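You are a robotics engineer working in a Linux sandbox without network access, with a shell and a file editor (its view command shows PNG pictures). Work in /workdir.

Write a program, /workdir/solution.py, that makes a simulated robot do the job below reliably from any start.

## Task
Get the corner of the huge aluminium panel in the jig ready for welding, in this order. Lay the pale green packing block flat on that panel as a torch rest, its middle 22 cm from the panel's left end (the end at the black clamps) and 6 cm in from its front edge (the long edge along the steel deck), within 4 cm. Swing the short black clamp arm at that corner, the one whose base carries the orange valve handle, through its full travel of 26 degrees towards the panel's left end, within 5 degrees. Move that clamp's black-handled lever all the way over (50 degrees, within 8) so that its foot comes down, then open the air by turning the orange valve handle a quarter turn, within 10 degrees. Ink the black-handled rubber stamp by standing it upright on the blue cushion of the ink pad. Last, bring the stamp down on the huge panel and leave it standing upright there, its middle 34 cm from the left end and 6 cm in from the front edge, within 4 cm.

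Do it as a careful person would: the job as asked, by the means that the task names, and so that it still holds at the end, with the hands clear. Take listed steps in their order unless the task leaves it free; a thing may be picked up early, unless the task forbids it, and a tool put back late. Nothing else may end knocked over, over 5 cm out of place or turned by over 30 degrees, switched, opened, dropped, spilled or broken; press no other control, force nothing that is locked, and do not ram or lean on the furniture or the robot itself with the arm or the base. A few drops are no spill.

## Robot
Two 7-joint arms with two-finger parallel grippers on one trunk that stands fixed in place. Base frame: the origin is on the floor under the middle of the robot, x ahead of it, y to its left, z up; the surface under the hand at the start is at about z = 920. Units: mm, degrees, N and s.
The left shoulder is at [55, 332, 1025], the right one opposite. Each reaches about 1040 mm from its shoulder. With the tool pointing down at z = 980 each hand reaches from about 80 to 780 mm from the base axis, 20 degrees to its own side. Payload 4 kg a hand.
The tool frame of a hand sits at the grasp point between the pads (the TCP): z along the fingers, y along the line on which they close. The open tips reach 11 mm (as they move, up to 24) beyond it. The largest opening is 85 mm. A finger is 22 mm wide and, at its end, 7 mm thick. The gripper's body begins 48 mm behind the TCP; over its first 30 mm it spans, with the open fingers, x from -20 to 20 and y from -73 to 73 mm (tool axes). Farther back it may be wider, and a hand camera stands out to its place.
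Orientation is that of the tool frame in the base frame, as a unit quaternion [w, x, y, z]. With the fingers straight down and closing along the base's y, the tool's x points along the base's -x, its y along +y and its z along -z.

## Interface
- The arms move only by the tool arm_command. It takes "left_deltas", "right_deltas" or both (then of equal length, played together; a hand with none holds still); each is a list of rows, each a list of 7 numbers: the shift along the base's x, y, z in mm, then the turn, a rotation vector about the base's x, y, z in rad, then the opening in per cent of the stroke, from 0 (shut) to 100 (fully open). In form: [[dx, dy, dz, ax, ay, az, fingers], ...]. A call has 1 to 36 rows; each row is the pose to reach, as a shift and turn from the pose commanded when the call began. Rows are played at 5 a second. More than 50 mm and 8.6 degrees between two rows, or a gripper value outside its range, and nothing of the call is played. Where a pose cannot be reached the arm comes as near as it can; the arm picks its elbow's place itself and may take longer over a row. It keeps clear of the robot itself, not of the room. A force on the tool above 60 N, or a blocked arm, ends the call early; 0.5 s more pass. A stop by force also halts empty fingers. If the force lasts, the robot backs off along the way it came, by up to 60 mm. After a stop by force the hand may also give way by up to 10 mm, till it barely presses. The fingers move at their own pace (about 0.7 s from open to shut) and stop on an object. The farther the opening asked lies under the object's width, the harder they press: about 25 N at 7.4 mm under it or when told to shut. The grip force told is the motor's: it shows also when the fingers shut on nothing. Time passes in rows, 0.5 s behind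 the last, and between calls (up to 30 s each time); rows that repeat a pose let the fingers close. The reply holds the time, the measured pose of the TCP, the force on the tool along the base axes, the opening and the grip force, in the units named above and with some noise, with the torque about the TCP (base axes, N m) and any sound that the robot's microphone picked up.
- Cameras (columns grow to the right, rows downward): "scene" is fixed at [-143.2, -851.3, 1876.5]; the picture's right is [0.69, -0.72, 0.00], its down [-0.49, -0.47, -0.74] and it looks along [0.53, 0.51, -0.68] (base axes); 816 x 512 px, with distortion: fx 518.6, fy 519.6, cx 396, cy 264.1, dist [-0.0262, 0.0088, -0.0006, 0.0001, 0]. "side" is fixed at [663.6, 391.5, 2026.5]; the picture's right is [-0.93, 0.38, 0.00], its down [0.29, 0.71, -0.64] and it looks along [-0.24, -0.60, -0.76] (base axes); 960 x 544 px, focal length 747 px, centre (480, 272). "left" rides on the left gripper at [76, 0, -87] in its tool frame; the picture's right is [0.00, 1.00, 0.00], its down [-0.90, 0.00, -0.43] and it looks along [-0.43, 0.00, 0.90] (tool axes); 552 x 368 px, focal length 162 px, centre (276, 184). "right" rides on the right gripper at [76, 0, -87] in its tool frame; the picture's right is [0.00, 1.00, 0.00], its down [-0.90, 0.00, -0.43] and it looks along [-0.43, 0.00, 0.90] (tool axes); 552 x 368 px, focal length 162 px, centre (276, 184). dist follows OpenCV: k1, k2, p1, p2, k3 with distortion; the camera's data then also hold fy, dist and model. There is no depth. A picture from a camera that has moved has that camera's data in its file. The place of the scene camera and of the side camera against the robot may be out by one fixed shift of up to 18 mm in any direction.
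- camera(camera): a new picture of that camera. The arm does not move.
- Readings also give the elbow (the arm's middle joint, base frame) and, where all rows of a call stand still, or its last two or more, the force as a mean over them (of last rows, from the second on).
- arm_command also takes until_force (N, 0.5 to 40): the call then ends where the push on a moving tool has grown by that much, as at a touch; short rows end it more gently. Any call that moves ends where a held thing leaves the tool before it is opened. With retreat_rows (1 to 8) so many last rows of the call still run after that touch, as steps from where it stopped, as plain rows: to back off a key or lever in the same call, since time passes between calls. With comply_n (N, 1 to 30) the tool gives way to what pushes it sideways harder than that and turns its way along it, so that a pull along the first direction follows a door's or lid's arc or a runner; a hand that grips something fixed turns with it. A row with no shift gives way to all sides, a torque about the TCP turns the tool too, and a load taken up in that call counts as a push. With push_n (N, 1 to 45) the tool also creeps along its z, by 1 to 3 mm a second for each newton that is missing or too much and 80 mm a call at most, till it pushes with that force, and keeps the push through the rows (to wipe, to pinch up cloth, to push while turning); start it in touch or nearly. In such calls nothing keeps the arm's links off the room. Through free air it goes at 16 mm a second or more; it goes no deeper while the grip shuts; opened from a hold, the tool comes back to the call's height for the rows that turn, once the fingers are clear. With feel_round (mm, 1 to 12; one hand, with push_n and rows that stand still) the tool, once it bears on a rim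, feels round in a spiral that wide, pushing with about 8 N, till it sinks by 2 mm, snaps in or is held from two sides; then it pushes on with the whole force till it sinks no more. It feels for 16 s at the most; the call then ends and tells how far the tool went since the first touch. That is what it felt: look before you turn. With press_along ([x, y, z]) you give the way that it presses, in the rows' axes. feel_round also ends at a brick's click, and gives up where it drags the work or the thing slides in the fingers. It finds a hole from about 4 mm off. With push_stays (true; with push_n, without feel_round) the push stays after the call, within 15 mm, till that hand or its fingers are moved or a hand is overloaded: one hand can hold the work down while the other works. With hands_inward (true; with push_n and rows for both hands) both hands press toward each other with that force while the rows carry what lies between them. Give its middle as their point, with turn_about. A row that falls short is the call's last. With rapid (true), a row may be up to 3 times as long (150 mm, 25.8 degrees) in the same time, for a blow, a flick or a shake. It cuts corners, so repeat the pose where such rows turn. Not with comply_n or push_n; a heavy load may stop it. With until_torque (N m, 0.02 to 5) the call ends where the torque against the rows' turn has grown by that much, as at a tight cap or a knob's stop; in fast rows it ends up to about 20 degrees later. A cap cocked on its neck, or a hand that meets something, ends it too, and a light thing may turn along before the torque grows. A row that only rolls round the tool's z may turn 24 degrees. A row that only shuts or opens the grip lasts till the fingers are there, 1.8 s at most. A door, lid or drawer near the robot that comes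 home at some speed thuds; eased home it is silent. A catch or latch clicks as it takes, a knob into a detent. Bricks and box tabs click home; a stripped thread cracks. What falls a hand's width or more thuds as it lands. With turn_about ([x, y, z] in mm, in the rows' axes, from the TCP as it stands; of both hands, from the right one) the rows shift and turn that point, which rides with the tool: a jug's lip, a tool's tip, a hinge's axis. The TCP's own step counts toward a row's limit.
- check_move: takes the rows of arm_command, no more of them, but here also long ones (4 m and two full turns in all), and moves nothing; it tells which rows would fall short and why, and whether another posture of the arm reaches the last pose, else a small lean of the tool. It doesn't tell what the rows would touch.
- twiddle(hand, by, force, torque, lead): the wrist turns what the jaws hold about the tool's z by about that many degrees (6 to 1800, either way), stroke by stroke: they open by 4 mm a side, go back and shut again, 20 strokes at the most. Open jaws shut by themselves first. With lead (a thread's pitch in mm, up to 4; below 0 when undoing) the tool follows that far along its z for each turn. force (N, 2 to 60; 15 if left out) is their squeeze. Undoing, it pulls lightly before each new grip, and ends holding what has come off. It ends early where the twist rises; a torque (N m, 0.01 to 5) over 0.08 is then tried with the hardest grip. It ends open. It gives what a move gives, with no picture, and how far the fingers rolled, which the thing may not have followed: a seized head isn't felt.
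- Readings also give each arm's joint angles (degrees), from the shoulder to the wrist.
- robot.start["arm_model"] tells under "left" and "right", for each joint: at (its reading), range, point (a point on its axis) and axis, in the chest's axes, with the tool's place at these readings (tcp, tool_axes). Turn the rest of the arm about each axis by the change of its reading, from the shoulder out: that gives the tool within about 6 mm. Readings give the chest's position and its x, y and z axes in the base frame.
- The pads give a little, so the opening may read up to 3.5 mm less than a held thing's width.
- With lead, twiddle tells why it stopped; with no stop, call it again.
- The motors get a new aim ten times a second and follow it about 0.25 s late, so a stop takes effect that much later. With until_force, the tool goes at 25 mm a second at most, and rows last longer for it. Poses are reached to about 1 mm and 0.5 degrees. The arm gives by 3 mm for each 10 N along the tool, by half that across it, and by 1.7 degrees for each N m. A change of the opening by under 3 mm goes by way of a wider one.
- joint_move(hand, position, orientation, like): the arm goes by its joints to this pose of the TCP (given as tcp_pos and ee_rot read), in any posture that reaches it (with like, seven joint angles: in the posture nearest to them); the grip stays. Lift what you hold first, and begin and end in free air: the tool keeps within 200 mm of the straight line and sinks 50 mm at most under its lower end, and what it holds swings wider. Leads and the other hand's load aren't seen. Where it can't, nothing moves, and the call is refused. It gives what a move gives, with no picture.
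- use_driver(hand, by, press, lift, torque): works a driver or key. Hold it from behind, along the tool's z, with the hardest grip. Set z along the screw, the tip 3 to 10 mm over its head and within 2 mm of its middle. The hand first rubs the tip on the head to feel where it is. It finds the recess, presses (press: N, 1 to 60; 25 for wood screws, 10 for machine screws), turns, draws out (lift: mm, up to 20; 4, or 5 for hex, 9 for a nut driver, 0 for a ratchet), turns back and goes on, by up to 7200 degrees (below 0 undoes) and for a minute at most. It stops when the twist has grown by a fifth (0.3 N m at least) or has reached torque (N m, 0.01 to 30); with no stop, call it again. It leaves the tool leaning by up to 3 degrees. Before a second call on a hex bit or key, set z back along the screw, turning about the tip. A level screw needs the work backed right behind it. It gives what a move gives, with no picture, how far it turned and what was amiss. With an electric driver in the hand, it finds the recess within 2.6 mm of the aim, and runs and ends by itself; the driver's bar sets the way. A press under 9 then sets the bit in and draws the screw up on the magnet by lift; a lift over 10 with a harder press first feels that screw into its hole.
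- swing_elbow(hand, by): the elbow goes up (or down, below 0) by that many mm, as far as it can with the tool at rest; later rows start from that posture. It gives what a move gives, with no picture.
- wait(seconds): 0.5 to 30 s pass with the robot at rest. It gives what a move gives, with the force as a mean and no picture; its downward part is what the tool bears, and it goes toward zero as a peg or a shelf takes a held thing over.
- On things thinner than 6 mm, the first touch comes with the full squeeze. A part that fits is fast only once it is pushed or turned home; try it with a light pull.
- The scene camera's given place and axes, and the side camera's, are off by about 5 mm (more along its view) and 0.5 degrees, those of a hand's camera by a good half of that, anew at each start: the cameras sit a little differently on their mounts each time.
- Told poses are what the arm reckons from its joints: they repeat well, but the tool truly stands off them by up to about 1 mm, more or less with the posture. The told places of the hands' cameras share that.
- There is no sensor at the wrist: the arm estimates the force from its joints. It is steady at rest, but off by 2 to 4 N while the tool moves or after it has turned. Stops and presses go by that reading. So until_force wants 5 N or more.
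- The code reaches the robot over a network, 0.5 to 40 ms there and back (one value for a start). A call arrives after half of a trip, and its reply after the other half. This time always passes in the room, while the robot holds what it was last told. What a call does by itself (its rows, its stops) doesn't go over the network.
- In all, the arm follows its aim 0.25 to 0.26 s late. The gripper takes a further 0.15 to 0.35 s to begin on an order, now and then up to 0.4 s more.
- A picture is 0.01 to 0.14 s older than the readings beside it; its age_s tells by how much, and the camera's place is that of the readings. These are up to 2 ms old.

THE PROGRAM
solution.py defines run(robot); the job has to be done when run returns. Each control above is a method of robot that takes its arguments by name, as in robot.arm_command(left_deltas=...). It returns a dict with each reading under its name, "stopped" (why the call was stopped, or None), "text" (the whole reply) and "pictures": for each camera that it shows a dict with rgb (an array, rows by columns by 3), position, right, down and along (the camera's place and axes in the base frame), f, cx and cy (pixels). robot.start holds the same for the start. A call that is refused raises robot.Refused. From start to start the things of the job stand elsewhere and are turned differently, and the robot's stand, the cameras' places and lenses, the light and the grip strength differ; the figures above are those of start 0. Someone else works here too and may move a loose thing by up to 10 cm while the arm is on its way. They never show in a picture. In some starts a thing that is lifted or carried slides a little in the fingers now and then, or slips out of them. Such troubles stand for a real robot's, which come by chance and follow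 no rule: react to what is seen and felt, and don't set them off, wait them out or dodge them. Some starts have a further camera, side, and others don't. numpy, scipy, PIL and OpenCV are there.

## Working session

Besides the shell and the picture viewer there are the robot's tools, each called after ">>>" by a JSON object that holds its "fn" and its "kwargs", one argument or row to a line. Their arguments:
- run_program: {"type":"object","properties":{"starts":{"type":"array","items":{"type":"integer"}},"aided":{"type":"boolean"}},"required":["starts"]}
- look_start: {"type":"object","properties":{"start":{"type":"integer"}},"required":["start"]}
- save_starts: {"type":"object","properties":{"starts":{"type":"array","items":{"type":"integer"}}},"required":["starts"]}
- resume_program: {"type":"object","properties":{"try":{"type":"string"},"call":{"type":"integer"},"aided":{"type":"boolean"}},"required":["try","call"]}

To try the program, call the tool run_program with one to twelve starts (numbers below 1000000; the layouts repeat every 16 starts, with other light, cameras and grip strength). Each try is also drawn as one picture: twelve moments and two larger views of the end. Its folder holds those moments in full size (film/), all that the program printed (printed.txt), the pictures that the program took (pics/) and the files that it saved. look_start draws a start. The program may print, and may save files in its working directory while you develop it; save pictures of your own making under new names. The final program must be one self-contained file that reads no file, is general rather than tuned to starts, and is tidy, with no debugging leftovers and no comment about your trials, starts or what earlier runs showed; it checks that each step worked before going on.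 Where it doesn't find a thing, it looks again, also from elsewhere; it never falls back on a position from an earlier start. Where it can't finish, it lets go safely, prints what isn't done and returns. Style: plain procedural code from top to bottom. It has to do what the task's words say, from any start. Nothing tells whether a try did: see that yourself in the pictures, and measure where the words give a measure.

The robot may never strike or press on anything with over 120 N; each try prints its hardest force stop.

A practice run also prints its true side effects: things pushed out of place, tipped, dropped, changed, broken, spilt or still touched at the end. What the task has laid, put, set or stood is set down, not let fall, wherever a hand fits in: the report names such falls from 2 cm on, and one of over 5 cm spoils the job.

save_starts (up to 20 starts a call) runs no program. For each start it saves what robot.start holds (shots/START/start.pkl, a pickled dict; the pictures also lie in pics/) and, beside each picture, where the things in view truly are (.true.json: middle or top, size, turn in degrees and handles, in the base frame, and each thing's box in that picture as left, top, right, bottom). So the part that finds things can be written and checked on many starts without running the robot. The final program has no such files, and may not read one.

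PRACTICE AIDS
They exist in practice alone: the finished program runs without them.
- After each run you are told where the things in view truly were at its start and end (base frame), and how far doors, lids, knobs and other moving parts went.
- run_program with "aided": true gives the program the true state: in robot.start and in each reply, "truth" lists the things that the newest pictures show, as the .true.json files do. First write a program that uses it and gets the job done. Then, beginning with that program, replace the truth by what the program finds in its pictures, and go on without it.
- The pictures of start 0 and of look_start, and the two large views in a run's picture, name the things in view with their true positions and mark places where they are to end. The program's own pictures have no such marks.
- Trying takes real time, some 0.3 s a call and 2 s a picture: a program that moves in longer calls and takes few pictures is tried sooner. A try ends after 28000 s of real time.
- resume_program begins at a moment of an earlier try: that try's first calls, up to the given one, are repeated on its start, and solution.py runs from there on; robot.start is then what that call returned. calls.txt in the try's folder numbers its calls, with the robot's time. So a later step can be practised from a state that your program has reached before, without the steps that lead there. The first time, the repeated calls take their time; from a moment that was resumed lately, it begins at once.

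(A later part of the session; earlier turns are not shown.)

```bash
cd /workdir && cat src/b_move.py && cat dev/aided.py && cat dev/spy.py
```

```text
# ---------------------------------------------------------------- planning

def grips(rolls, pitches, tip_gap=None):
    """Tool poses that come down a frame's z onto its origin, rolled about z and pitched about
    the closing line. With tip_gap the fingertips' lowest edge is at the origin, else the pads."""
    poses = []
    for roll, pitch in product(rolls, pitches):
        contact = 6 * Z
        if tip_gap is not None:
            contact = tip_reach(tip_gap) * Z - 11 * np.sign(pitch) * X
        poses.append(turn(Z, roll) @ turn(Y, 180 + pitch) @ shift(-contact))
    return np.array(poses)


def lean(poses):
    """Degrees by which tool poses lean from pointing straight down."""
    return np.degrees(np.arccos(np.clip(-poses[..., 2, 2], -1, 1)))


def tightness(room, least, plenty):
    """Cost of having only so much room: none with plenty, endless below the least."""
    return np.where(room < least, np.inf, 100 * np.clip((plenty - room) / (plenty - least), 0, 1) ** 2)


def choose_path(cell, paths, costs, stages, from_here=False):
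    """Picks the best of the tool paths (n, k, 4, 4) that the arm can follow from end to end.

    stages gives, for each of the k poses, the opening, the boxes that arm and hand must miss
    and those that the fingertips must miss. Returns the path's index and its first posture,
    or None. With from_here only paths count that begin about where the hand is now.
    """
    arm, now = cell.arms[cell.hand], joints(cell)
    wrist = place(np.linalg.inv(arm.tool), arm.points[5])
    span = np.linalg.norm(arm.points[[3, 5]] - arm.points[[1, 3]], axis=1).sum()
    usable = np.linalg.norm(apply(paths, [wrist]) - arm.points[1], axis=-1).max((1, 2)) < span + 5
    if from_here:
        distance, angle = apart(tool_pose(cell), paths[:, 0])
        usable &= (distance < 25) & (angle < 7)
    order = np.flatnonzero(usable)
    room = np.full(len(paths), np.inf)
    for k, (gap, boxes, finger_boxes) in enumerate(stages):
        if len(order):
            room[order] = np.min([
                room[order], clearance(carried_balls(paths[order, k], HAND_BALLS), boxes),
                clearance(carried_balls(paths[order, k], finger_balls(gap)), finger_boxes) + 3], 0)
            order = order[room[order] > 2]
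    costs = costs + tightness(room, 2 if from_here else 5, 25)
    order = order[np.argsort(costs[order])]
    best, best_cost = None, np.inf
    for first in range(0, len(order), 40):
        if costs[order[first]] + 10 >= best_cost:
            break
        index = np.repeat(order[first:first + 40], 1 if from_here else 16)
        q = np.tile(now, (len(index), 1))
        if not from_here:
            q = cell.random.uniform((-3, -0.9, -3, 0.6, -3, -1.6, -3), (3, 0.9, 3, 1.9, 3, 1.6, 3), q.shape)
            q[::16] = now
            q = wrap(inverse(arm, paths[index, 0], q, 16)[0], 2 * np.pi)
        begin, extra = q, np.zeros(len(q))
        for k, (_, boxes, _) in enumerate(stages):
            before = q
            q, reached = inverse(arm, paths[index, k], q, 4)
            links, joints_left = arm_room(arm, q, boxes)
            slack = 3 if from_here else 0
            extra = np.maximum(extra, tightness(links + slack, 5, 40) + tightness(joints_left + slack, 4, 16))
            keep = reached & (np.abs(q - before).max(1) < 0.7) & (costs[index] + extra < best_cost)
            index, q, begin, extra = index[keep], q[keep], begin[keep], extra[keep]
            if not len(index):
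                break
        if len(index):
            total = costs[index] + extra + 5 * np.abs(begin - now).max(1) + 2 * np.abs(begin - now).sum(1)
            if total.min() < best_cost:
                best, best_cost = (index[total.argmin()], begin[total.argmin()]), total.min()
    return best


def joint_line(a, b):
    return np.linspace(a, b, int(np.abs(b - a) @ (700, 800, 500, 600, 250, 330, 100) / 20) + 2)


def joint_route(cell, goal):
    """Postures that lead from the present one to the goal through free air, or None."""
    arm, boxes, gap = cell.arms[cell.hand], obstacles(cell), finger_gap(cell)

    def room(q):
        hand = carried_balls(forward(arm, q)[0], HAND_BALLS + finger_balls(gap))
        return np.minimum(clearance(hand, boxes), arm_room(arm, q, boxes)[0])

    ends = np.array([joints(cell), goal])
    at_ends = room(ends) - 3

    def free(a, b, margin):
        line = joint_line(a, b)
        for q in (line[::6], line):
            from_ends = np.abs(q[:, None] - ends).max(2)
            if np.any(room(q) < np.minimum(margin, (at_ends + 30 * from_ends).min(1))):
                return False
        return True

    for margin in (35, 20, 10):
        if free(*ends, margin):
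            return list(ends)
        routes = [[ends[0]]], [[ends[1]]]
        for attempt in range(400):
            spread = 0.25 + attempt / 400
            via = ends[0] + cell.random.uniform() * (ends[1] - ends[0]) + cell.random.normal(0, spread, 7)
            via = np.clip(via, arm.low + 0.15, arm.high - 0.15)
            if room(via[None])[0] < margin + 10:
                continue
            halves = []
            for known in routes:
                nearest = min(known, key=lambda route: np.linalg.norm(route[-1] - via))
                for route in [known[0]] + [nearest] * (len(nearest) > 1):
                    if free(route[-1], via, margin):
                        known.append(route + [via])
                        halves.append(route)
                        break
            if len(halves) == 2:
                return halves[0] + [via] + halves[1][::-1]
    return None


# ---------------------------------------------------------------- moving

def joints(cell, hand=None):
    return np.radians(cell.readings[f"{hand or cell.hand}_joint angles"])


def finger_gap(cell):
    return cell.readings[f"{cell.hand}_finger_gap"]


def tool_force(cell):
    return np.array(cell.readings[f"{cell.hand}_wrist_force"])


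def tool_pose(cell):
    pose = shift(cell.readings[f"{cell.hand}_tcp_pos"])
    pose[:3, :3] = Rotation.from_quat(np.roll(cell.readings[f"{cell.hand}_ee_rot"], -1)).as_matrix()
    return pose


def play(cell, poses, gap, **options):
    """Plays tool poses as rows. Returns why the robot stopped early, or None."""
    for first in range(0, len(poses), 36):
        step, spin = difference(tool_pose(cell), np.array(poses[first:first + 36]))
        rows = np.column_stack([step, spin, np.full(len(step), 100 * gap / FULL_GAP)])
        cell.readings.update(cell.robot.arm_command(**{f"{cell.hand}_deltas": rows.tolist()}, **options))
        if cell.readings["stopped"]:
            break
    return cell.readings["stopped"]


def glide(cell, path, gap, speed=100, **options):
    """Moves the tool through the poses of path at about that many mm a second, easing in and out."""
    path = np.array([tool_pose(cell), *path])
    distance, angle = apart(path[:-1], path[1:])
    marks = np.concatenate([[0], np.cumsum(np.maximum(distance, 4 * angle) + 1e-6)])
    shares = np.linspace(0, 1, int(marks[-1] / speed * 5) + 3)[1:]
    shares -= 0.4 * np.sin(2 * np.pi * shares) / (2 * np.pi)
    spots = np.minimum(np.interp(shares * marks[-1], marks, np.arange(len(path))), len(path) - 1.000001)
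    return play(cell, [between(path[int(s)], path[int(s) + 1], s % 1) for s in spots], gap, **options)


def set_fingers(cell, gap):
    play(cell, [tool_pose(cell)] * 5, gap)


def travel(cell, goal):
    """Takes the empty hand to the posture goal by its joints. Tells whether it got there."""
    arm, route = cell.arms[cell.hand], joint_route(cell, goal)
    if route is None:
        return False
    for a, b in zip(route, route[1:]):
        pieces = int(np.max(np.abs(b - a) / (0.8, 0.5, 0.8, 0.5, 0.9, 0.7, 2.0))) + 1
        for q in np.linspace(a, b, pieces + 1)[1:]:
            pose = forward(arm, q[None])[0][0]
            quaternion = np.roll(Rotation.from_matrix(pose[:3, :3]).as_quat(), 1)
            try:
                cell.readings.update(cell.robot.joint_move(
                    hand=cell.hand, position=pose[:3, 3].tolist(), orientation=quaternion.tolist(),
                    like=np.degrees(q).tolist()))
            except cell.robot.Refused:
                return False
            if cell.readings["stopped"] or np.abs(joints(cell) - q).max() > 0.6:
                return False
    return True


def truth_pose(cell,name):
    cell.robot.camera(camera=cell.hand)
    t=cell.robot.truth
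    if name=='pad':
        x=t['ink pad top']; return shift(np.array(x['top'])-14*Z)@turn(Z,x['yaw'])
    x=t[{'block':'packing block','stamp':'rubber stamp'}[name]]; print(x)
    return shift([*x['centre'][:2],x['foot_top_z'][0]])@turn(Z,x['yaw'])
def truth_angle(cell,part):
    cell.robot.camera(camera=cell.hand)
    t=cell.robot.truth
    print('angles',[t[k]['now'] for k in('front short clamp arm','front short clamp lever','orange air valve lever')])
    return {'arm':t['front short clamp arm']['now']+26,'lever':t['front short clamp lever']['now'],'valve':t['orange air valve lever']['now']}[part]

def transfer_paths(cell,name,goal,spins):
    rest=cell.things[name]
    if name=='block':
        hold=shift(1.5*Z)@grips((0,180),range(-60,61,10),40); width,opening=40,66
        body=[(x,0,8,24) for x in(-20,0,20)]
    else:
        hold=shift(STAMP_KNOB*Z)@grips(range(0,360,15),(-60,-45,-30,-15,0,15,30,45,60),None); width,opening=28,60
        body=[(-18,0,11,19),(18,0,11,19)]
    boxes=obstacles(cell,(name,)); tip=obstacles(cell,(name,'surfaces')); tall=obstacles(cell,(name,'surfaces','pad'))
    low=max(rest[2,3],goal[2,3],DECK_Z+16)+14
    carries=[];cc=[]
    for spin,(swerve,rise) in product(spins,[(0,0),(-70,0),(70,0),(-130,0),(130,0),(0,60)]):
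        end=goal@turn(Z,spin)
        a=shift((low+rise-rest[2,3])*Z)@rest; b=shift((low+rise-end[2,3])*Z)@end
        side=unit(np.cross(Z,b[:3,3]-a[:3,3])+1e-6*X)
        way=[shift(swerve*np.sin(np.pi*s)*side)@between(a,b,s) for s in np.linspace(0,1,11)]
        if rise: way[-1]=shift(-rise*Z)@way[-1]; way[-2]=shift(-rise*Z)@way[-2]; way[-3]=shift(-rise/2*Z)@way[-3]
        c=np.array([rest,*way,end]); carries.append(c)
        cc.append(0.1*apart(rest,end)[1]+0.08*abs(swerve)+0.6*rise+tightness(clearance(carried_balls(c[2:-2],body),tall).min(),5,25))
    carries=np.array(carries); cc=np.array(cc); ok=np.isfinite(cc); carries=carries[ok]; cc=cc[ok]
    held=(carries[:,None]@hold[None,:,None]).reshape(-1,13,4,4)
    costs=(cc[:,None]+0.8*lean(hold)).ravel()
    def off(p): return shift(25*Z)@p@shift(-45*Z)
    paths=np.concatenate([off(held[:,:1]),held,off(held[:,-1:])],1)
    stages=[(opening,boxes,tip)]*2+[(width,boxes,tip)]*11+[(width+16,boxes,tip)]*2
    return paths,costs,stages

def transfer(cell,name,goal,spins):
    cell.things[name]=truth_pose(cell,name)
    paths,costs,stages=transfer_paths(cell,name,goal,spins)
    i,q=choose_path(cell,paths,costs,stages); print('plan',name,i,costs[i],lean(paths[i,0]),np.degrees(q).round())
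    assert travel(cell,q)
    cell.things[name]=truth_pose(cell,name)
    paths,costs,stages=transfer_paths(cell,name,goal,spins)
    ch=choose_path(cell,paths,costs,stages,True)
    if ch is None: print('moved'); return transfer(cell,name,goal,spins)
    p=paths[ch[0]]
    glide(cell,[p[0],between(p[0],p[1],0.4)],stages[0][0]); truth_pose(cell,name)
    glide(cell,[p[1]],stages[0][0],until_force=12)
    set_fingers(cell,0); truth_pose(cell,name)
    glide(cell,[p[2]],0,50); truth_pose(cell,name)
    s=glide(cell,p[3:-2],0); truth_pose(cell,name)
    if s or finger_gap(cell)<8:
        set_fingers(cell,60); glide(cell,[shift(70*Z)@tool_pose(cell)],60); return transfer(cell,name,goal,spins)
    glide(cell,[shift(-6*Z)@p[-2]],0,12,until_force=6); truth_pose(cell,name)
    set_fingers(cell,stages[-1][0])
    glide(cell,[p[-1]],stages[-1][0],70)
    cell.things[name]=truth_pose(cell,name)

def hinge_paths(cell,part):
    if part=='arm':
        hold=shift(ARM_PUSH_POINT)@turn(X,90)@grips(range(0,360,15),range(-60,61,10),0); opening=width=0; travel_=26; over=2
        costs=0.3*lean(turn(X,-90)@hold)
    elif part=='lever':
        hold=shift(KNOB_BALL)@turn(Y,22)@grips(range(0,360,15),range(-120,121,15)); opening,width=50,24; travel_=50; over=4
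        costs=0.1*lean(hold)
    else:
        hold=np.concatenate([shift(45*X)@turn(X,-b)@grips((0,180),range(-30,31,10))@shift(-6*Z) for b in (0,10,20,30)]); opening,width=42,19; travel_=90; over=4
        costs=0.7*lean(hold)
    angles=np.linspace(cell.angles[part],travel_+over,9)
    held=np.array([hinge_pose(cell,part,a) for a in angles])[None]@hold[:,None]
    back=shift(-55*Z)
    paths=np.concatenate([held[:,:1]@back,held,held[:,-1:]@back],1)
    an=np.minimum([angles[0],*angles,angles[-1]],travel_+over); gaps=[opening]*2+[width]*7+[opening]*2
    return paths,costs,[(g,obstacles(cell,**{part:a}),obstacles(cell,(part,),**{part:a})) for g,a in zip(gaps,an)]

def hinge(cell,part):
    paths,costs,stages=hinge_paths(cell,part)
    i,q=choose_path(cell,paths,costs,stages); p=paths[i]; print('plan',part,i,costs[i],p[0,:3,:3].round(2),np.degrees(q).round())
    assert travel(cell,q)
    op=stages[0][0]
    set_fingers(cell,op); truth_angle(cell,part)
    glide(cell,[p[1]],op,until_force=12); truth_angle(cell,part)
    set_fingers(cell,0)
    for k in range(2,10):
        s=glide(cell,[p[k]],0,25,until_force=20); cell.angles[part]=truth_angle(cell,part)
        if s and k>7: break
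    set_fingers(cell,op)
    glide(cell,[tool_pose(cell)@shift(-55*Z)],op,60); cell.angles[part]=truth_angle(cell,part); cell.robot.camera(camera='scene')

def make_cell(robot,t):
    cell=SimpleNamespace(robot=robot,readings=dict(robot.start),random=np.random.default_rng(0),things={},angles=dict(arm=0,lever=0,valve=0),
        arms={h:read_arm(robot.start,h) for h in('left','right')})
    cell.jig=shift(t['front short clamp arm']['pivot'][:2]+[0])@turn(Z,t['large aluminium panel']['yaw']+90)
    cell.hand='right' if place(cell.jig,[0,-400,0])[1]<0 else 'left'
    return cell

def run(robot):
    cell=make_cell(robot,robot.truth)
    for n in('block','stamp','pad'): cell.things[n]=truth_pose(cell,n)
    transfer(cell,'block',cell.jig@shift(BLOCK_GOAL),range(0,360,20))
    for part in('arm','lever','valve'): hinge(cell,part)
    transfer(cell,'stamp',truth_pose(cell,'pad')@shift(14*Z),(0,180))
    transfer(cell,'stamp',cell.jig@shift(STAMP_GOAL),range(0,360,45))


# ---- development wrapper
import time as _time, pickle as _pickle
class Spy:
    def __init__(s, robot):
        s.r=robot; s.start=robot.start; s.Refused=robot.Refused; s.truth={}; s.n=0; s.note(robot.start); s.t=_time.process_time()
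    def note(s,r):
        for x in r.get('truth',[]): s.truth[x['name']+(' top' if 'top' in x else '')]=x
    def __getattr__(s,name):
        f=getattr(s.r,name)
        def g(**kw):
            cpu=_time.process_time()-s.t; s.n+=1
            try: r=f(**kw)
            except s.Refused as e:
                print('   #',s.n,name,'REFUSED',e); raise
            s.note(r); h=kw.get('hand') or ('left' if 'left_deltas' in kw else 'right')
            o={k:v for k,v in kw.items() if k not in('left_deltas','right_deltas','position','orientation','like','hand')}
            rows=kw.get(h+'_deltas')
            if name=='camera': print('   #',s.n,'camera',kw['camera'],'cpu %.1f'%cpu)
            elif name=='check_move': print('   #',s.n,'check',r['text'])
            else:
                ex=[l for l in r['text'].split('\n') if not l.startswith(('left_','right_','chest','clock','right joints','left joints','stops so'))]
                print('   #',s.n,name[:5],len(rows) if rows else 'dq%.0f'%np.abs(np.array(kw['like'])-r[h+'_joint angles']).max() if 'like' in kw else '',o or '','t',r['clock'],'p',r.get(h+'_tcp_pos'),'F',r.get(h+'_wrist_force'),'T',r.get(h+'_ft_torque'),'gap',r.get(h+'_finger_gap'),r.get(h+'_gripper_force'),'q',[int(v) for v in r.get(h+'_joint angles',[])],'cpu %.1f'%cpu if cpu>0.5 else '',*ex)
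            s.t=_time.process_time()
            return r
        return g
_run=run
def run(robot):
    global SPY
    SPY=Spy(robot)
    _run(SPY)
```

```bash
cd /workdir && cat dev/lib.py && cat dev/off1.py && cat dev/mont.py
```

```text
import pickle,json,glob,numpy as np,cv2,os
def load(s):
    d=pickle.load(open(f'/workdir/shots/{s}/start.pkl','rb'))
    t={}
    for f in glob.glob(f'/workdir/shots/{s}/pics/*.true.json'):
        t.update({x['name']:x for x in json.load(open(f))['things']})
    return d,t
def jigT(t):
    P=np.array(t['front short clamp arm']['pivot'][:2]+[0]); yaw=np.radians(t['large aluminium panel']['yaw']+90)
    c,s=np.cos(yaw),np.sin(yaw)
    return np.array([[c,-s,0],[s,c,0],[0,0,1]]),P
def proj(c,X):
    X=np.atleast_2d(np.asarray(X,float))-c['position']
    z=X@np.array(c['along']); x=X@np.array(c['right'])/z; y=X@np.array(c['down'])/z
    if c.get('dist') is not None:
        k1,k2,p1,p2,k3=c['dist']; r=x*x+y*y; g=1+k1*r+k2*r*r+k3*r**3
        x,y=x*g+2*p1*x*y+p2*(r+2*x*x),y*g+p1*(r+2*y*y)+2*p2*x*y
    return np.stack([c['cx']+c['f']*x,c['cy']+c.get('fy',c['f'])*y],-1),z
def tojig(c,R,P):
    c=dict(c)
    c['position']=R.T@(np.array(c['position'])-P)
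    for k in('right','down','along'): c[k]=R.T@np.array(c[k])
    return c
def allshots():
    return sorted(int(x) for x in os.listdir('/workdir/shots'))
def grid(ims,n):
    ims=list(ims)
    while len(ims)%n: ims.append(ims[0]*0)
    return np.vstack([np.hstack(ims[i:i+n]) for i in range(0,len(ims),n)])
def virt(c,target,half,size=600,gamma=0.7):
    "virtual pinhole view centred on target, +-half mm"
    a=np.array(target,float)-c['position']; d=np.linalg.norm(a); a/=d
    r=np.cross(a,[0,0,1.]); 
    if np.linalg.norm(r)<0.15: r=np.cross(a,[1.,0,0])
    r/=np.linalg.norm(r); dn=np.cross(a,r)
    f=size/2*d/half
    u,v=np.meshgrid(np.arange(size)+.5-size/2,np.arange(size)+.5-size/2)
    X=c['position']+(a+u[...,None]/f*r+v[...,None]/f*dn).reshape(-1,3)*d
    p,_=proj(c,X); p=(p-0.5).reshape(size,size,2).astype(np.float32)
    im=cv2.remap(c['rgb'],p[...,0],p[...,1],cv2.INTER_CUBIC)
    im=(255*(im/255.)**gamma).astype(np.uint8)
    return dict(position=c['position'],right=r,down=dn,along=a,f=f,cx=size/2,cy=size/2,rgb=im)
def bacams():
    ba=pickle.load(open('/workdir/dev/ba.pkl','rb')); out={}
    for (s,k),v in ba.items():
        d,t=load(s); c=dict(d['pictures'][k]); c.update(v); out[s,k]=c
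    return out
def ortho(cams,o,a,b,ra,rb,sc,tick=20,gamma=0.6,mode='median'):
    A,B=np.meshgrid(np.arange(ra[0],ra[1],1/sc),np.arange(rb[1],rb[0],-1/sc))
    X=(np.array(o)+A[...,None]*np.array(a)+B[...,None]*np.array(b)).reshape(-1,3)
    st=[]
    for c in cams:
        p,z=proj(c,X); p=(p-.5).reshape(*A.shape,2).astype(np.float32)
        im=c['rgb'].astype(np.float32); im=im/np.percentile(im,60,axis=(0,1)).astype(np.float32)*130
        st.append(cv2.remap(im,p[...,0],p[...,1],cv2.INTER_CUBIC,borderValue=(np.nan,)*3).astype(np.float16))
    acc=np.zeros(st[0].shape,np.float32); n=acc.copy()
    for x in st: acc+=np.nan_to_num(x); n+=np.isfinite(x)
    im=acc/np.maximum(n,1)
    im=np.ascontiguousarray((255*np.clip(im/255,0,1)**gamma).astype(np.uint8)[...,::-1])
    for x in range(int(np.ceil(ra[0]/tick))*tick,int(ra[1]),tick):
        u=int((x-ra[0])*sc); cv2.putText(im,str(x),(u-12,12),0,0.38,(0,0,255),1)
        for y in range(int(np.ceil(rb[0]/tick))*tick,int(rb[1]),tick):
            v=int((rb[1]-y)*sc); cv2.circle(im,(u,v),1,(0,255,255),-1); cv2.putText(im,str(y),(0,v+4),0,0.38,(0,0,255),1)
    return im
import sys,time; sys.path.insert(0,'/workdir/dev')
from lib import load
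exec(open('src/a_head.py').read()+open('src/b_move.py').read()+open('dev/aided.py').read())
for s in map(int,sys.argv[1:]):
    d,t=load(s); cell=make_cell(SimpleNamespace(start=d),t)
    for n,k in(('block','packing block'),('stamp','rubber stamp')): cell.things[n]=shift([*t[k]['centre'][:2],920])@turn(Z,t[k]['yaw'])
    x=t['ink pad']; cell.things['pad']=shift([*x['top'][:2],920])@turn(Z,x['yaw']) if 'top' in x else shift([*x['centre'][:2],920])@turn(Z,x['yaw'])@shift(-36*Y)
    print('==',s)
    def do(lbl,f):
        t0=time.time(); paths,costs,stages=f(); t1=time.time(); ch=choose_path(cell,paths,costs,stages); t2=time.time()
        if ch is None: print(lbl,'NONE',len(paths),round(t2-t0,1)); return
        i,q=ch; r=joint_route(cell,q); t3=time.time(); arm=cell.arms[cell.hand]; q0=q; q=q[None]; rm=[]
        for p,(g,b,tb) in zip(paths[i],stages):
            q,ok=inverse(arm,p[None],q,5); rm.append([*np.ravel(arm_room(arm,q,b)),clearance(carried_balls(p,HAND_BALLS),b),clearance(carried_balls(p,finger_balls(g)),tb)])
        cell.readings[cell.hand+'_joint angles']=np.degrees(q[0]); cell.readings[cell.hand+'_finger_gap']=g
        print(lbl,len(paths),'cost %.0f lean %.0f'%(costs[i],lean(paths[i,0])),paths[i,0,:3,2].round(2),'route',r and len(r),'room',np.min(rm,0).round(),np.degrees(q0).round(),'t %.1f %.1f %.1f'%(t1-t0,t2-t1,t3-t2))
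    do('block',lambda:transfer_paths(cell,'block',cell.jig@shift(BLOCK_GOAL),range(0,360,20))); cell.things['block']=cell.jig@shift(BLOCK_GOAL)
    for part,a in(('arm',26),('lever',50),('valve',90)):
        do(part,lambda:hinge_paths(cell,part)); cell.angles[part]=a
    do('ink',lambda:transfer_paths(cell,'stamp',cell.things['pad']@shift(14*Z),(0,180))); cell.things['stamp']=cell.things['pad']@shift(14*Z)
    do('stamp',lambda:transfer_paths(cell,'stamp',cell.jig@shift(STAMP_GOAL),range(0,360,45)))
import cv2,sys,numpy as np
cam=sys.argv[1]; ss=[int(a) for a in sys.argv[3:]]
ims=[]
for s in ss:
    im=cv2.imread(f'shots/{s}/pics/000_{cam}.png')
    if im is None: im=np.zeros((100,100,3),np.uint8)
    im=cv2.resize(im,(640,400),interpolation=cv2.INTER_AREA)
    cv2.putText(im,str(s),(5,25),0,0.9,(0,255,255),2); ims.append(im)
while len(ims)%3: ims.append(ims[0]*0)
cv2.imwrite(sys.argv[2],np.vstack([np.hstack(ims[i:i+3]) for i in range(0,len(ims),3)]))
```

```bash
cd /workdir && cut -c1-330 runs/005_start2/printed.txt | head -70; ls runs/005_start2 runs/005_start2/pics | head -40
```

```text
   # 1 camera right cpu 0.0
{'name': 'packing block', 'centre': [210.0, -573.0, 928.0], 'size': [72.0, 40.0, 16.0], 'yaw': -146.0, 'tilt': 0, 'foot_top_z': [920.0, 936.0]}
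   # 2 camera right cpu 0.0
{'name': 'rubber stamp', 'centre': [396.0, -596.0, 957.0], 'size': [62.0, 28.0, 75.0], 'yaw': -29.0, 'tilt': 0, 'foot_top_z': [920.0, 995.0], 'handles': [[396.0, -596.0, 980.0]]}
   # 3 camera right cpu 0.0
   # 4 camera right cpu 0.0
{'name': 'packing block', 'centre': [210.0, -573.0, 928.0], 'size': [72.0, 40.0, 16.0], 'yaw': -146.0, 'tilt': 0, 'foot_top_z': [920.0, 936.0]}
plan block 367 41.44191827774047 30.00000000000003 [-54.  11. -33. 112.  30.  80.  44.]
   # 5 joint dq5  t 5.3 p [205.3, -601.2, 1056.0] F [0.1, -0.9, -1.1] T [0.43, 0.43, 0.51] gap 85.1 0.1 q [-52, 7, -4, 99, 14, 84, -31] cpu 0.6
   # 6 joint dq4  t 9.9 p [230.4, -559.6, 1010.2] F [0.9, -0.7, -1.4] T [0.52, 0.72, 0.61] gap 85.1 0.0 q [-50, 10, -28, 111, 29, 79, 44] 
   # 7 camera right cpu 0.0
{'name': 'packing block', 'centre': [210.0, -573.0, 928.0], 'size': [72.0, 40.0, 16.0], 'yaw': -146.0, 'tilt': 0, 'foot_top_z': [920.0, 936.0]}
   # 8 arm_c 3  t 11.5 p [222.1, -564.2, 985.7] F [-0.2, -0.6, -0.8] T [0.38, 0.53, 0.67] gap 66.4 0.1 q [-50, 12, -27, 115, 31, 74, 42] 
   # 9 camera right cpu 0.0
{'name': 'packing block', 'centre': [264.0, -584.0, 928.0], 'size': [72.0, 40.0, 16.0], 'yaw': -148.0, 'tilt': 0, 'foot_top_z': [920.0, 936.0]}
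   # 10 arm_c 4 {'until_force': 12} t 13.8 p [214.2, -570.7, 955.8] F [-0.5, 0.9, 2.4] T [0.09, -0.22, -0.09] gap 66.4 0.2 q [-52, 14, -28, 119, 34, 68, 39]  stopped in row 4 (right hand): the force on the tool changed by as much as was asked; the commanded pose now lies on the row's line, as far along as the tool got
   # 11 arm_c 5  t 16.4 p [215.7, -570.1, 961.6] F [-0.4, 0.2, 15.9] T [0.15, -0.07, -0.05] gap 0.0 26.6 q [-52, 13, -28, 118, 34, 70, 39] 
   # 12 camera right cpu 0.0
{'name': 'packing block', 'centre': [248.0, -564.0, 928.0], 'size': [72.0, 40.0, 16.0], 'yaw': -146.0, 'tilt': 0, 'foot_top_z': [920.0, 936.0]}
   # 13 arm_c 4  t 17.7 p [211.0, -571.6, 967.8] F [0.4, -0.7, -0.3] T [0.16, 0.0, -0.12] gap 0.0 29.2 q [-53, 12, -28, 118, 33, 70, 41]  stopped in row 4 (right hand): the held thing left the tool; the commanded pose is now the measured one
   # 14 camera right cpu 0.0
{'name': 'packing block', 'centre': [247.0, -564.0, 928.0], 'size': [72.0, 40.0, 16.0], 'yaw': -146.0, 'tilt': 0, 'foot_top_z': [920.0, 936.0]}
   # 15 arm_c 28  t 23.8 p [624.1, -421.6, 983.9] F [-1.6, -0.5, -1.0] T [0.09, -0.36, -0.53] gap 0.0 29.9 q [-27, 43, -6, 61, -25, 83, -72] 
   # 16 camera right cpu 0.0
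{'name': 'packing block', 'centre': [247.0, -564.0, 928.0], 'size': [72.0, 40.0, 16.0], 'yaw': -146.0, 'tilt': 0, 'foot_top_z': [920.0, 936.0]}
   # 17 arm_c 5  t 26.2 p [624.1, -421.4, 984.2] F [-1.5, 0.1, -0.7] T [0.03, -0.35, -0.57] gap 60.0 0.1 q [-27, 43, -6, 61, -25, 83, -72] 
   # 18 arm_c 5  t 27.8 p [624.1, -421.5, 1054.2] F [-0.9, -0.5, -1.5] T [0.18, -0.21, -0.53] gap 60.0 0.2 q [-27, 41, -7, 52, -24, 92, -78] 
   # 19 camera right cpu 0.0
{'name': 'packing block', 'centre': [247.0, -564.0, 928.0], 'size': [72.0, 40.0, 16.0], 'yaw': -146.0, 'tilt': 0, 'foot_top_z': [920.0, 936.0]}
plan block 315 45.54868164062499 30.00000000000003 [-48.  15. -32. 107.  30.  83.  39.]
   # 20 joint dq3  t 32.1 p [442.1, -483.4, 1012.2] F [-0.4, -0.2, -0.8] T [0.26, 0.0, -0.06] gap 60.0 0.1 q [-35, 27, -16, 79, 1, 87, -17] cpu 0.6
   # 21 joint dq2  t 35.8 p [267.1, -550.6, 1010.8] F [0.9, -0.1, -0.6] T [0.08, 0.06, -0.18] gap 60.0 0.1 q [-46, 14, -29, 107, 29, 82, 40] 
   # 22 camera right cpu 0.0
{'name': 'packing block', 'centre': [247.0, -564.0, 928.0], 'size': [72.0, 40.0, 16.0], 'yaw': -146.0, 'tilt': 0, 'foot_top_z': [920.0, 936.0]}
   # 23 arm_c 3  t 37.3 p [259.1, -555.1, 985.0] F [1.4, -0.3, -1.5] T [0.13, 0.25, -0.27] gap 65.9 0.1 q [-46, 16, -28, 110, 31, 78, 37] 
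   # 24 camera right cpu 0.0
{'name': 'packing block', 'centre': [247.0, -564.0, 928.0], 'size': [72.0, 40.0, 16.0], 'yaw': -146.0, 'tilt': 0, 'foot_top_z': [920.0, 936.0]}
   # 25 arm_c 4 {'until_force': 12} t 39.5 p [249.6, -563.1, 946.3] F [-1.4, 0.0, 1.8] T [0.06, -0.37, 0.21] gap 65.9 0.1 q [-48, 19, -29, 115, 34, 71, 34] 
   # 26 arm_c 5  t 42.0 p [249.5, -563.2, 946.5] F [-1.7, -0.4, 0.8] T [0.05, -0.35, 0.23] gap 37.6 37.0 q [-48, 19, -29, 115, 34, 71, 34] 
   # 27 camera right cpu 0.0
{'name': 'packing block', 'centre': [247.0, -565.0, 928.0], 'size': [72.0, 40.0, 16.0], 'yaw': -146.0, 'tilt': 0, 'foot_top_z': [920.0, 936.0]}
   # 28 arm_c 5  t 43.6 p [247.5, -562.9, 983.8] F [-1.6, 0.9, 0.3] T [-0.1, -0.33, 0.31] gap 37.6 37.1 q [-49, 15, -29, 112, 31, 76, 39] 
   # 29 camera right cpu 0.0
{'name': 'packing block', 'centre': [246.0, -564.0, 965.0], 'size': [72.0, 40.0, 16.0], 'yaw': -146.0, 'tilt': 0, 'foot_top_z': [957.0, 973.0]}
   # 30 arm_c 28  t 49.8 p [624.6, -422.1, 982.9] F [-2.7, 1.1, 0.2] T [-0.32, -0.59, -0.37] gap 37.6 36.6 q [-28, 43, -8, 62, -24, 82, -73] 
   # 31 camera right cpu 0.0
{'name': 'packing block', 'centre': [625.0, -419.0, 964.0], 'size': [72.0, 40.0, 16.0], 'yaw': 79.0, 'tilt': 0, 'foot_top_z': [956.0, 973.0]}
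   # 32 arm_c 10 {'until_force': 6} t 52.5 p [623.6, -421.7, 969.4] F [0.8, -0.7, 0.7] T [0.06, 0.2, 0.15] gap 37.6 36.9 q [-28, 43, -8, 63, -24, 80, -72]  stopped in row 10 (right hand): the force on the tool changed by as much as was asked; the commanded pose now lies on the row's line, as far along as the tool got
   # 33 camera right cpu 0.0
{'name': 'packing block', 'centre': [624.0, -419.0, 951.0], 'size': [72.0, 40.0, 16.0], 'yaw': 79.0, 'tilt': 0, 'foot_top_z': [943.0, 959.0]}
   # 34 arm_c 5  t 54.6 p [623.6, -421.7, 969.5] F [0.6, 0.2, 0.2] T [-0.01, 0.12, 0.09] gap 56.3 0.1 q [-28, 43, -8, 63, -24, 80, -72] 
   # 35 arm_c 6  t 56.4 p [619.0, -443.9, 1033.1] F [0.6, -0.6, -0.8] T [-0.04, 0.19, 0.12] gap 56.3 0.1 q [-29, 42, -7, 54, -24, 91, -74] 
   # 36 camera right cpu 0.0
{'name': 'packing block', 'centre': [624.0, -419.0, 951.0], 'size': [72.0, 40.0, 16.0], 'yaw': 79.0, 'tilt': 0, 'foot_top_z': [943.0, 959.0]}
plan arm 71 0.0 [[-0.23 -0.85  0.48]
 [ 0.12  0.46  0.88]
 [-0.97  0.26  0.  ]] [-65.  43. -23.  98. -65.  92. -59.]
   # 37 joint dq0  t 59.4 p [689.7, -615.0, 1093.4] F [0.1, -0.2, 0.3] T [-0.12, 0.1, -0.07] gap 56.3 0.1 q [-50, 38, -12, 68, -50, 58, -68] cpu 0.5
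   # 38 joint dq2  t 61.7 p [563.8, -882.9, 1119.4] F [-0.5, -0.7, 1.8] T [-0.07, 0.12, -0.32] gap 56.3 0.0 q [-70, 32, -16, 84, -76, 26, -62] 
   # 39 joint dq1  t 64.3 p [704.2, -687.3, 1189.5] F [0.0, 0.3, 0.2] T [-0.26, -0.02, -0.31] gap 56.3 0.0 q [-62, 38, -22, 72, -71, 49, -71] 
   # 40 joint dq0  t 66.3 p [720.7, -489.6, 1245.8] F [-0.5, -0.6, -1.0] T [-0.04, -0.06, -0.06] gap 56.3 0.0 q [-53, 43, -28, 59, -65, 72, -80] 
   # 41 joint dq0  t 68.6 p [621.9, -466.5, 1146.0] F [-0.3, 0.0, -0.8] T [0.1, 0.08, -0.13] gap 56.3 0.0 q [-58, 43, -25, 78, -65, 82, -69] 
   # 42 joint dq1  t 70.2 p [511.3, -431.4, 1108.4] F [0.5, 0.9, -2.5] T [0.18, -0.14, -0.04] gap 56.3 0.0 q [-65, 43, -22, 97, -65, 92, -58] 
   # 43 arm_c 5  t 72.3 p [511.4, -431.2, 1108.3] F [0.2, 0.3, -1.5] T [0.03, -0.17, -0.03] gap 0.0 29.5 q [-65, 43, -22, 97, -65, 92, -58] 
   # 44 camera right cpu 0.0
angles [-26.0, 0.0, 0.0]
   # 45 arm_c 4 {'until_force': 12} t 75.1 p [536.4, -387.2, 1108.0] F [-4.8, -8.6, 2.1] T [-0.08, 0.23, 0.15] gap 0.0 29.8 q [-60, 41, -23, 101, -69, 87, -57] 
   # 46 camera right cpu 0.0
angles [-25.0, 0.0, 0.0]
   # 47 arm_c 5  t 76.7 p [536.7, -386.9, 1108.1] F [-4.6, -7.0, 1.6] T [-0.03, 0.19, -0.01] gap 0.0 29.2 q [-60, 41, -23, 101, -69, 87, -57] 
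runs/005_start2:
calls.txt
film
film.png
pics
printed.txt
solution.py

runs/005_start2/pics:
000_left.json
000_left.png
000_right.json
000_right.png
000_scene.json
000_scene.png
000_side.json
000_side.png
001_right.json
001_right.png
002_right.json
002_right.png
003_right.json
003_right.png
004_right.json
004_right.png
008_right.json
008_right.png
011_right.json
011_right.png
014_right.json
014_right.png
017_right.json
017_right.png
020_right.json
020_right.png
023_right.json
023_right.png
027_right.json
027_right.png
030_right.json
```

View /workdir/start0/pics/000_scene.png

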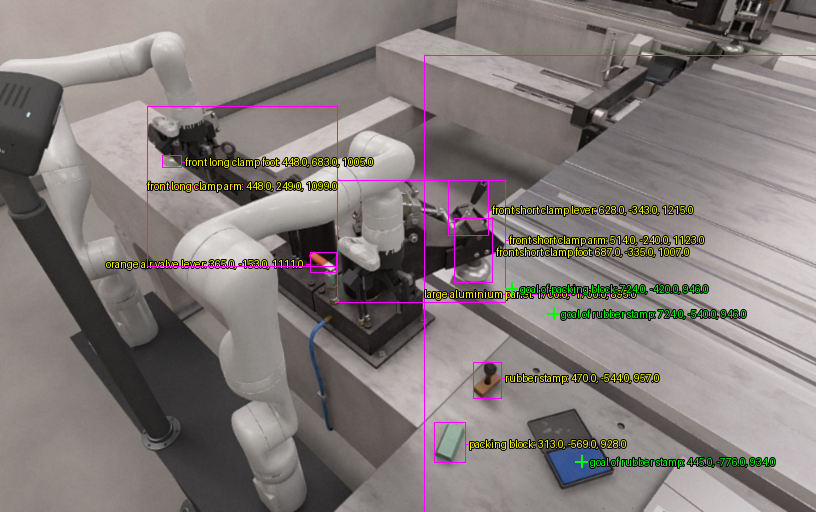

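View /workdir/runs/005_start0/film.png

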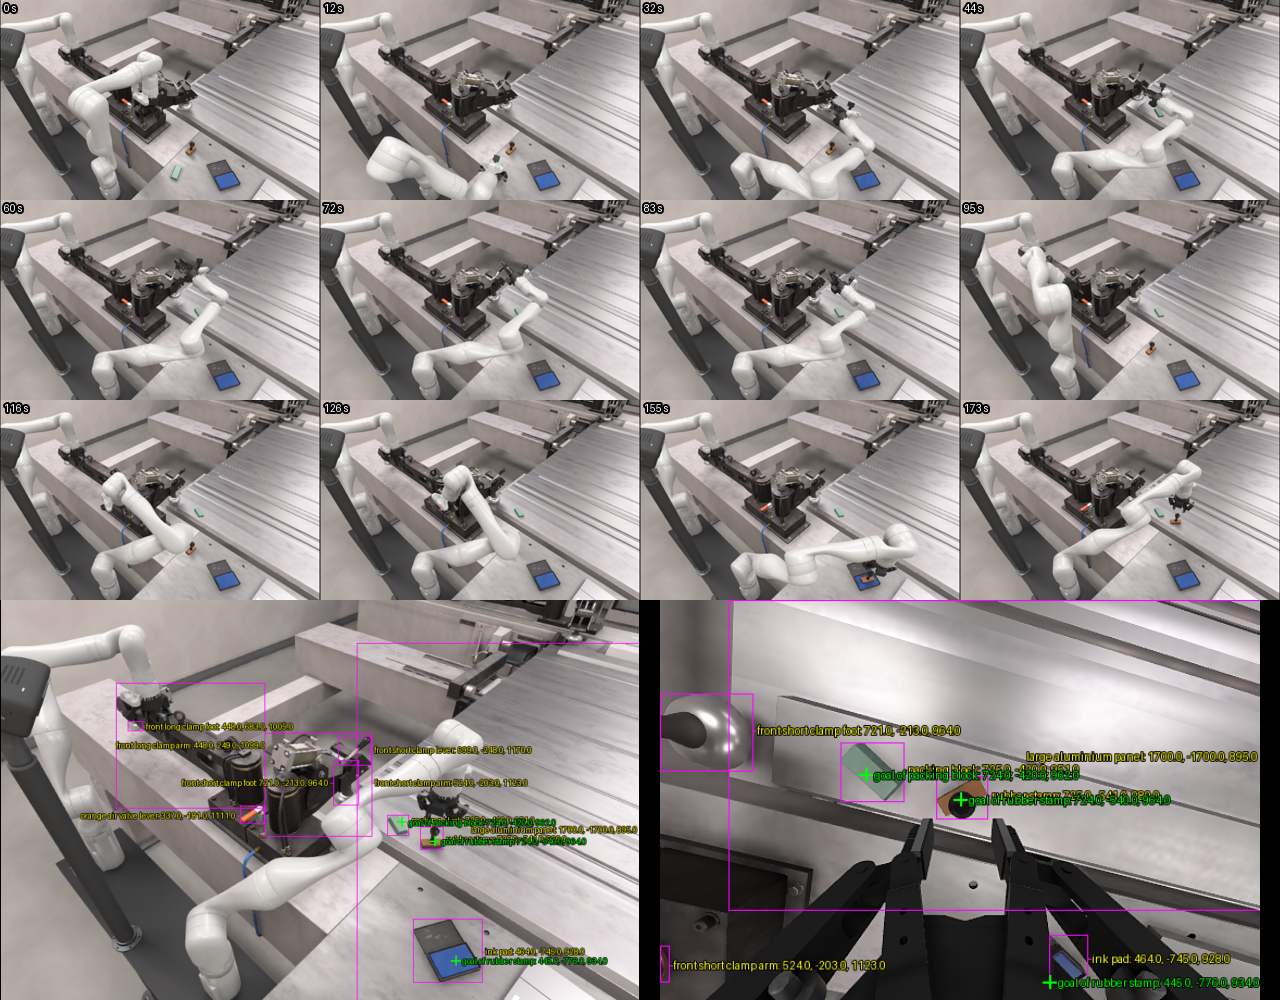

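```bash
cd /workdir && grep -n -v "^angles\|camera\|^{" runs/005_start2/printed.txt | cut -c1-300 | sed -n '48,140p'; tail -5 runs/005_start2/calls.txt | cut -c1-600
```

```text
104:   # 69 arm_c 5  t 97.0 p [587.5, -306.5, 1251.6] F [1.7, 0.4, -0.6] T [0.16, 0.0, 0.15] gap 49.6 0.0 q [-46, 46, -31, 77, -75, 98, -87] 
107:   # 71 arm_c 4 {'until_force': 12} t 99.7 p [594.6, -252.2, 1264.0] F [-2.4, -0.6, 0.7] T [-0.13, 0.02, -0.42] gap 49.6 0.0 q [-42, 44, -33, 80, -78, 93, -85] 
110:   # 73 arm_c 5  t 101.9 p [596.4, -252.7, 1264.2] F [2.0, 0.9, 2.3] T [-0.3, 0.26, -0.58] gap 23.2 36.8 q [-42, 44, -33, 80, -78, 93, -85] 
111:   # 74 arm_c 7 {'until_force': 20} t 103.9 p [604.2, -253.2, 1258.8] F [0.7, 2.2, 3.2] T [-0.07, -0.16, -0.45] gap 23.2 37.0 q [-41, 44, -32, 79, -78, 92, -91] 
114:   # 76 arm_c 7 {'until_force': 20} t 105.8 p [617.3, -253.8, 1248.2] F [1.7, -0.3, 2.5] T [0.08, 0.09, 0.19] gap 23.2 36.2 q [-40, 44, -30, 79, -79, 90, -99] 
117:   # 78 arm_c 6 {'until_force': 20} t 107.6 p [625.9, -254.2, 1238.8] F [-0.2, 1.3, 5.5] T [-0.02, 0.34, -0.08] gap 23.2 36.4 q [-40, 45, -30, 79, -79, 89, -104] 
120:   # 80 arm_c 7 {'until_force': 20} t 109.6 p [634.9, -254.6, 1226.7] F [-0.2, 0.6, 5.1] T [-0.2, 0.29, -0.25] gap 23.2 37.1 q [-39, 45, -28, 79, -79, 88, -110] 
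123:   # 82 arm_c 7 {'until_force': 20} t 111.6 p [641.6, -255.1, 1215.0] F [4.9, 2.2, 4.7] T [0.05, 0.28, 0.01] gap 23.2 36.6 q [-38, 45, -27, 79, -78, 87, -116] 
126:   # 84 arm_c 7 {'until_force': 20} t 113.5 p [647.0, -255.5, 1201.7] F [3.0, 3.8, 3.2] T [0.14, 0.08, -0.05] gap 23.2 36.4 q [-38, 45, -26, 79, -78, 86, -122] 
129:   # 86 arm_c 7 {'until_force': 20} t 115.6 p [650.8, -255.9, 1188.3] F [2.9, 3.1, 3.9] T [-0.4, 0.25, 0.02] gap 23.2 37.1 q [-37, 46, -25, 79, -77, 85, -128] 
132:   # 88 arm_c 7 {'until_force': 20} t 117.6 p [651.5, -256.3, 1181.1] F [1.4, 1.4, 8.1] T [0.21, -0.37, -0.03] gap 23.2 36.6 q [-37, 45, -24, 80, -77, 84, -133] 
135:   # 90 arm_c 5  t 120.0 p [651.5, -256.3, 1181.1] F [0.2, 0.2, -2.1] T [0.28, -0.25, 0.09] gap 50.4 0.0 q [-37, 45, -24, 80, -77, 84, -133] 
136:   # 91 arm_c 6  t 121.7 p [635.2, -310.9, 1170.7] F [0.5, -0.6, -2.5] T [0.24, -0.26, -0.04] gap 50.9 0.0 q [-42, 46, -22, 78, -74, 90, -134] 
140:plan valve 19 15.588121146707817 [[-0.06 -0.98  0.16]
141: [-0.94  0.   -0.34]
142: [ 0.34 -0.17 -0.93]] [  51.    6.  -16.   81.   19.  108. -156.]
143:   # 94 joint dq1  t 124.2 p [650.3, -352.4, 1343.2] F [0.4, -0.5, -0.3] T [0.14, -0.16, 0.01] gap 50.4 0.1 q [-38, 30, -12, 55, -70, 90, -150] cpu 0.6
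144:   # 95 joint dq3  t 126.0 p [563.9, -330.7, 1562.7] F [-0.1, -2.2, -1.7] T [0.34, -0.27, 0.14] gap 50.4 0.0 q [-36, 15, -4, 30, -65, 89, -167] 
145:   # 96 joint dq6  t 128.4 p [412.6, -77.5, 1424.2] F [-0.3, -1.1, -0.8] T [0.47, -0.04, 0.09] gap 50.4 0.1 q [-5, 5, -15, 47, -39, 98, -167] 
146:   # 97 joint dq4  t 130.7 p [180.0, -43.3, 1308.7] F [-1.2, -2.3, 0.8] T [0.57, -0.13, 0.32] gap 50.4 0.0 q [30, -4, -20, 63, -15, 108, -166] 
147:   # 98 joint dq2  t 133.1 p [254.3, -112.5, 1174.1] F [-0.9, -2.6, 2.2] T [0.78, 0.0, 0.54] gap 50.4 0.0 q [49, 6, -18, 81, 19, 107, -157] 
148:   # 99 arm_c 5  t 135.0 p [254.5, -112.5, 1174.1] F [-0.4, -2.9, 2.5] T [0.82, 0.06, 0.49] gap 42.4 0.0 q [49, 6, -18, 81, 19, 107, -157] 
151:   # 101 arm_c 4 {'until_force': 12} t 137.8 p [262.8, -132.3, 1123.1] F [-0.2, -0.3, 0.5] T [0.11, -0.03, 0.01] gap 42.4 0.2 q [47, 4, -17, 92, 18, 97, -156] 
154:   # 103 arm_c 5  t 140.0 p [262.7, -132.3, 1123.3] F [-1.7, -0.2, 0.2] T [0.09, -0.21, 0.1] gap 17.3 36.8 q [47, 4, -17, 92, 18, 97, -156] 
155:   # 104 arm_c 11 {'until_force': 20} t 142.7 p [253.5, -133.7, 1123.5] F [1.2, -0.9, -0.3] T [-0.39, 0.26, -0.29] gap 17.3 36.1 q [47, 1, -18, 95, 19, 94, -147] 
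158:   # 106 arm_c 11 {'until_force': 20} t 145.5 p [244.2, -136.9, 1123.2] F [2.2, -4.6, 4.0] T [0.05, 0.49, -0.08] gap 17.3 37.2 q [48, -2, -20, 99, 19, 91, -138] 
161:   # 108 arm_c 11 {'until_force': 20} t 148.3 p [235.3, -142.5, 1123.4] F [2.3, -2.0, 2.2] T [-0.16, 0.19, -0.08] gap 17.3 36.6 q [49, -7, -19, 103, 19, 87, -126] 
164:   # 110 arm_c 11 {'until_force': 20} t 151.0 p [228.0, -149.4, 1123.3] F [4.4, -4.4, 4.3] T [-0.33, 0.18, -0.14] gap 17.3 36.5 q [53, -12, -15, 106, 19, 84, -115] 
167:   # 112 arm_c 11 {'until_force': 20} t 153.8 p [222.5, -157.2, 1123.3] F [2.8, -5.0, 3.2] T [-0.09, -0.13, -0.13] gap 17.3 37.1 q [55, -17, -12, 109, 17, 81, -103] 
170:   # 114 arm_c 11 {'until_force': 20} t 156.6 p [218.3, -166.6, 1123.1] F [4.5, -5.2, 3.6] T [-0.2, 0.06, -0.33] gap 17.3 36.4 q [59, -22, -8, 112, 16, 78, -89] 
173:   # 116 arm_c 11 {'until_force': 20} t 159.4 p [216.3, -176.2, 1122.8] F [5.1, -3.0, 3.4] T [-0.5, -0.1, -0.33] gap 17.3 36.8 q [64, -26, -2, 115, 16, 76, -77] 
176:   # 118 arm_c 11 {'until_force': 20} t 162.2 p [216.1, -183.7, 1123.0] F [3.7, 3.6, 2.5] T [-0.23, 0.22, -1.12] gap 17.9 36.6 q [69, -29, 4, 116, 15, 76, -66] 
179:   # 120 arm_c 5  t 164.2 p [216.0, -183.3, 1123.1] F [-0.6, -0.3, 0.5] T [0.04, 0.04, 0.03] gap 42.4 0.0 q [69, -28, 3, 115, 15, 76, -67]  right hand out of reach, approached as far as the arm can: row 1 (row 1: the arm can't take that pose from this posture; short by 0.0 mm and 4.0 degrees)
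180:   # 121 arm_c 6  t 165.9 p [195.7, -193.6, 1173.3] F [-0.3, -0.2, -0.6] T [0.03, 0.01, 0.03] gap 42.4 0.1 q [68, -30, 0, 107, 14, 87, -67] 
187:plan stamp 1345 8.2 0.0 [  6.  26.  69.  86. -25.  84. -70.]
188:   # 126 joint dq103  t 175.3 p [305.3, -330.9, 1189.1] F [1.4, 0.0, -0.1] T [-0.29, -0.15, -0.41] gap 42.4 0.0 q [96, 5, 40, 112, 48, 109, 42] cpu 1.3 stopped (right hand): the force on the tool passed its limit at 60 N (the readings are from after the stop); the commanded pose is now the measu
189:Traceback (most recent call last):
190:  File "<frozen runpy>", line 203, in _run_module_as_main
191:  File "<frozen runpy>", line 88, in _run_code
194:  File "solution.py", line 594, in run
195:    _run(SPY)
196:    ~~~~^^^^^
197:  File "solution.py", line 561, in run
198:    transfer(cell,'stamp',truth_pose(cell,'pad')@shift(14*Z),(0,180))
199:    ~~~~~~~~^^^^^^^^^^^^^^^^^^^^^^^^^^^^^^^^^^^^^^^^^^^^^^^^^^^^^^^^^
200:  File "solution.py", line 500, in transfer
201:    assert travel(cell,q)
202:           ~~~~~~^^^^^^^^
203:AssertionError
122 165.9 s camera
123 166.0 s camera
124 166.0 s camera
125 166.1 s camera
126 175.3 s joint_move
```

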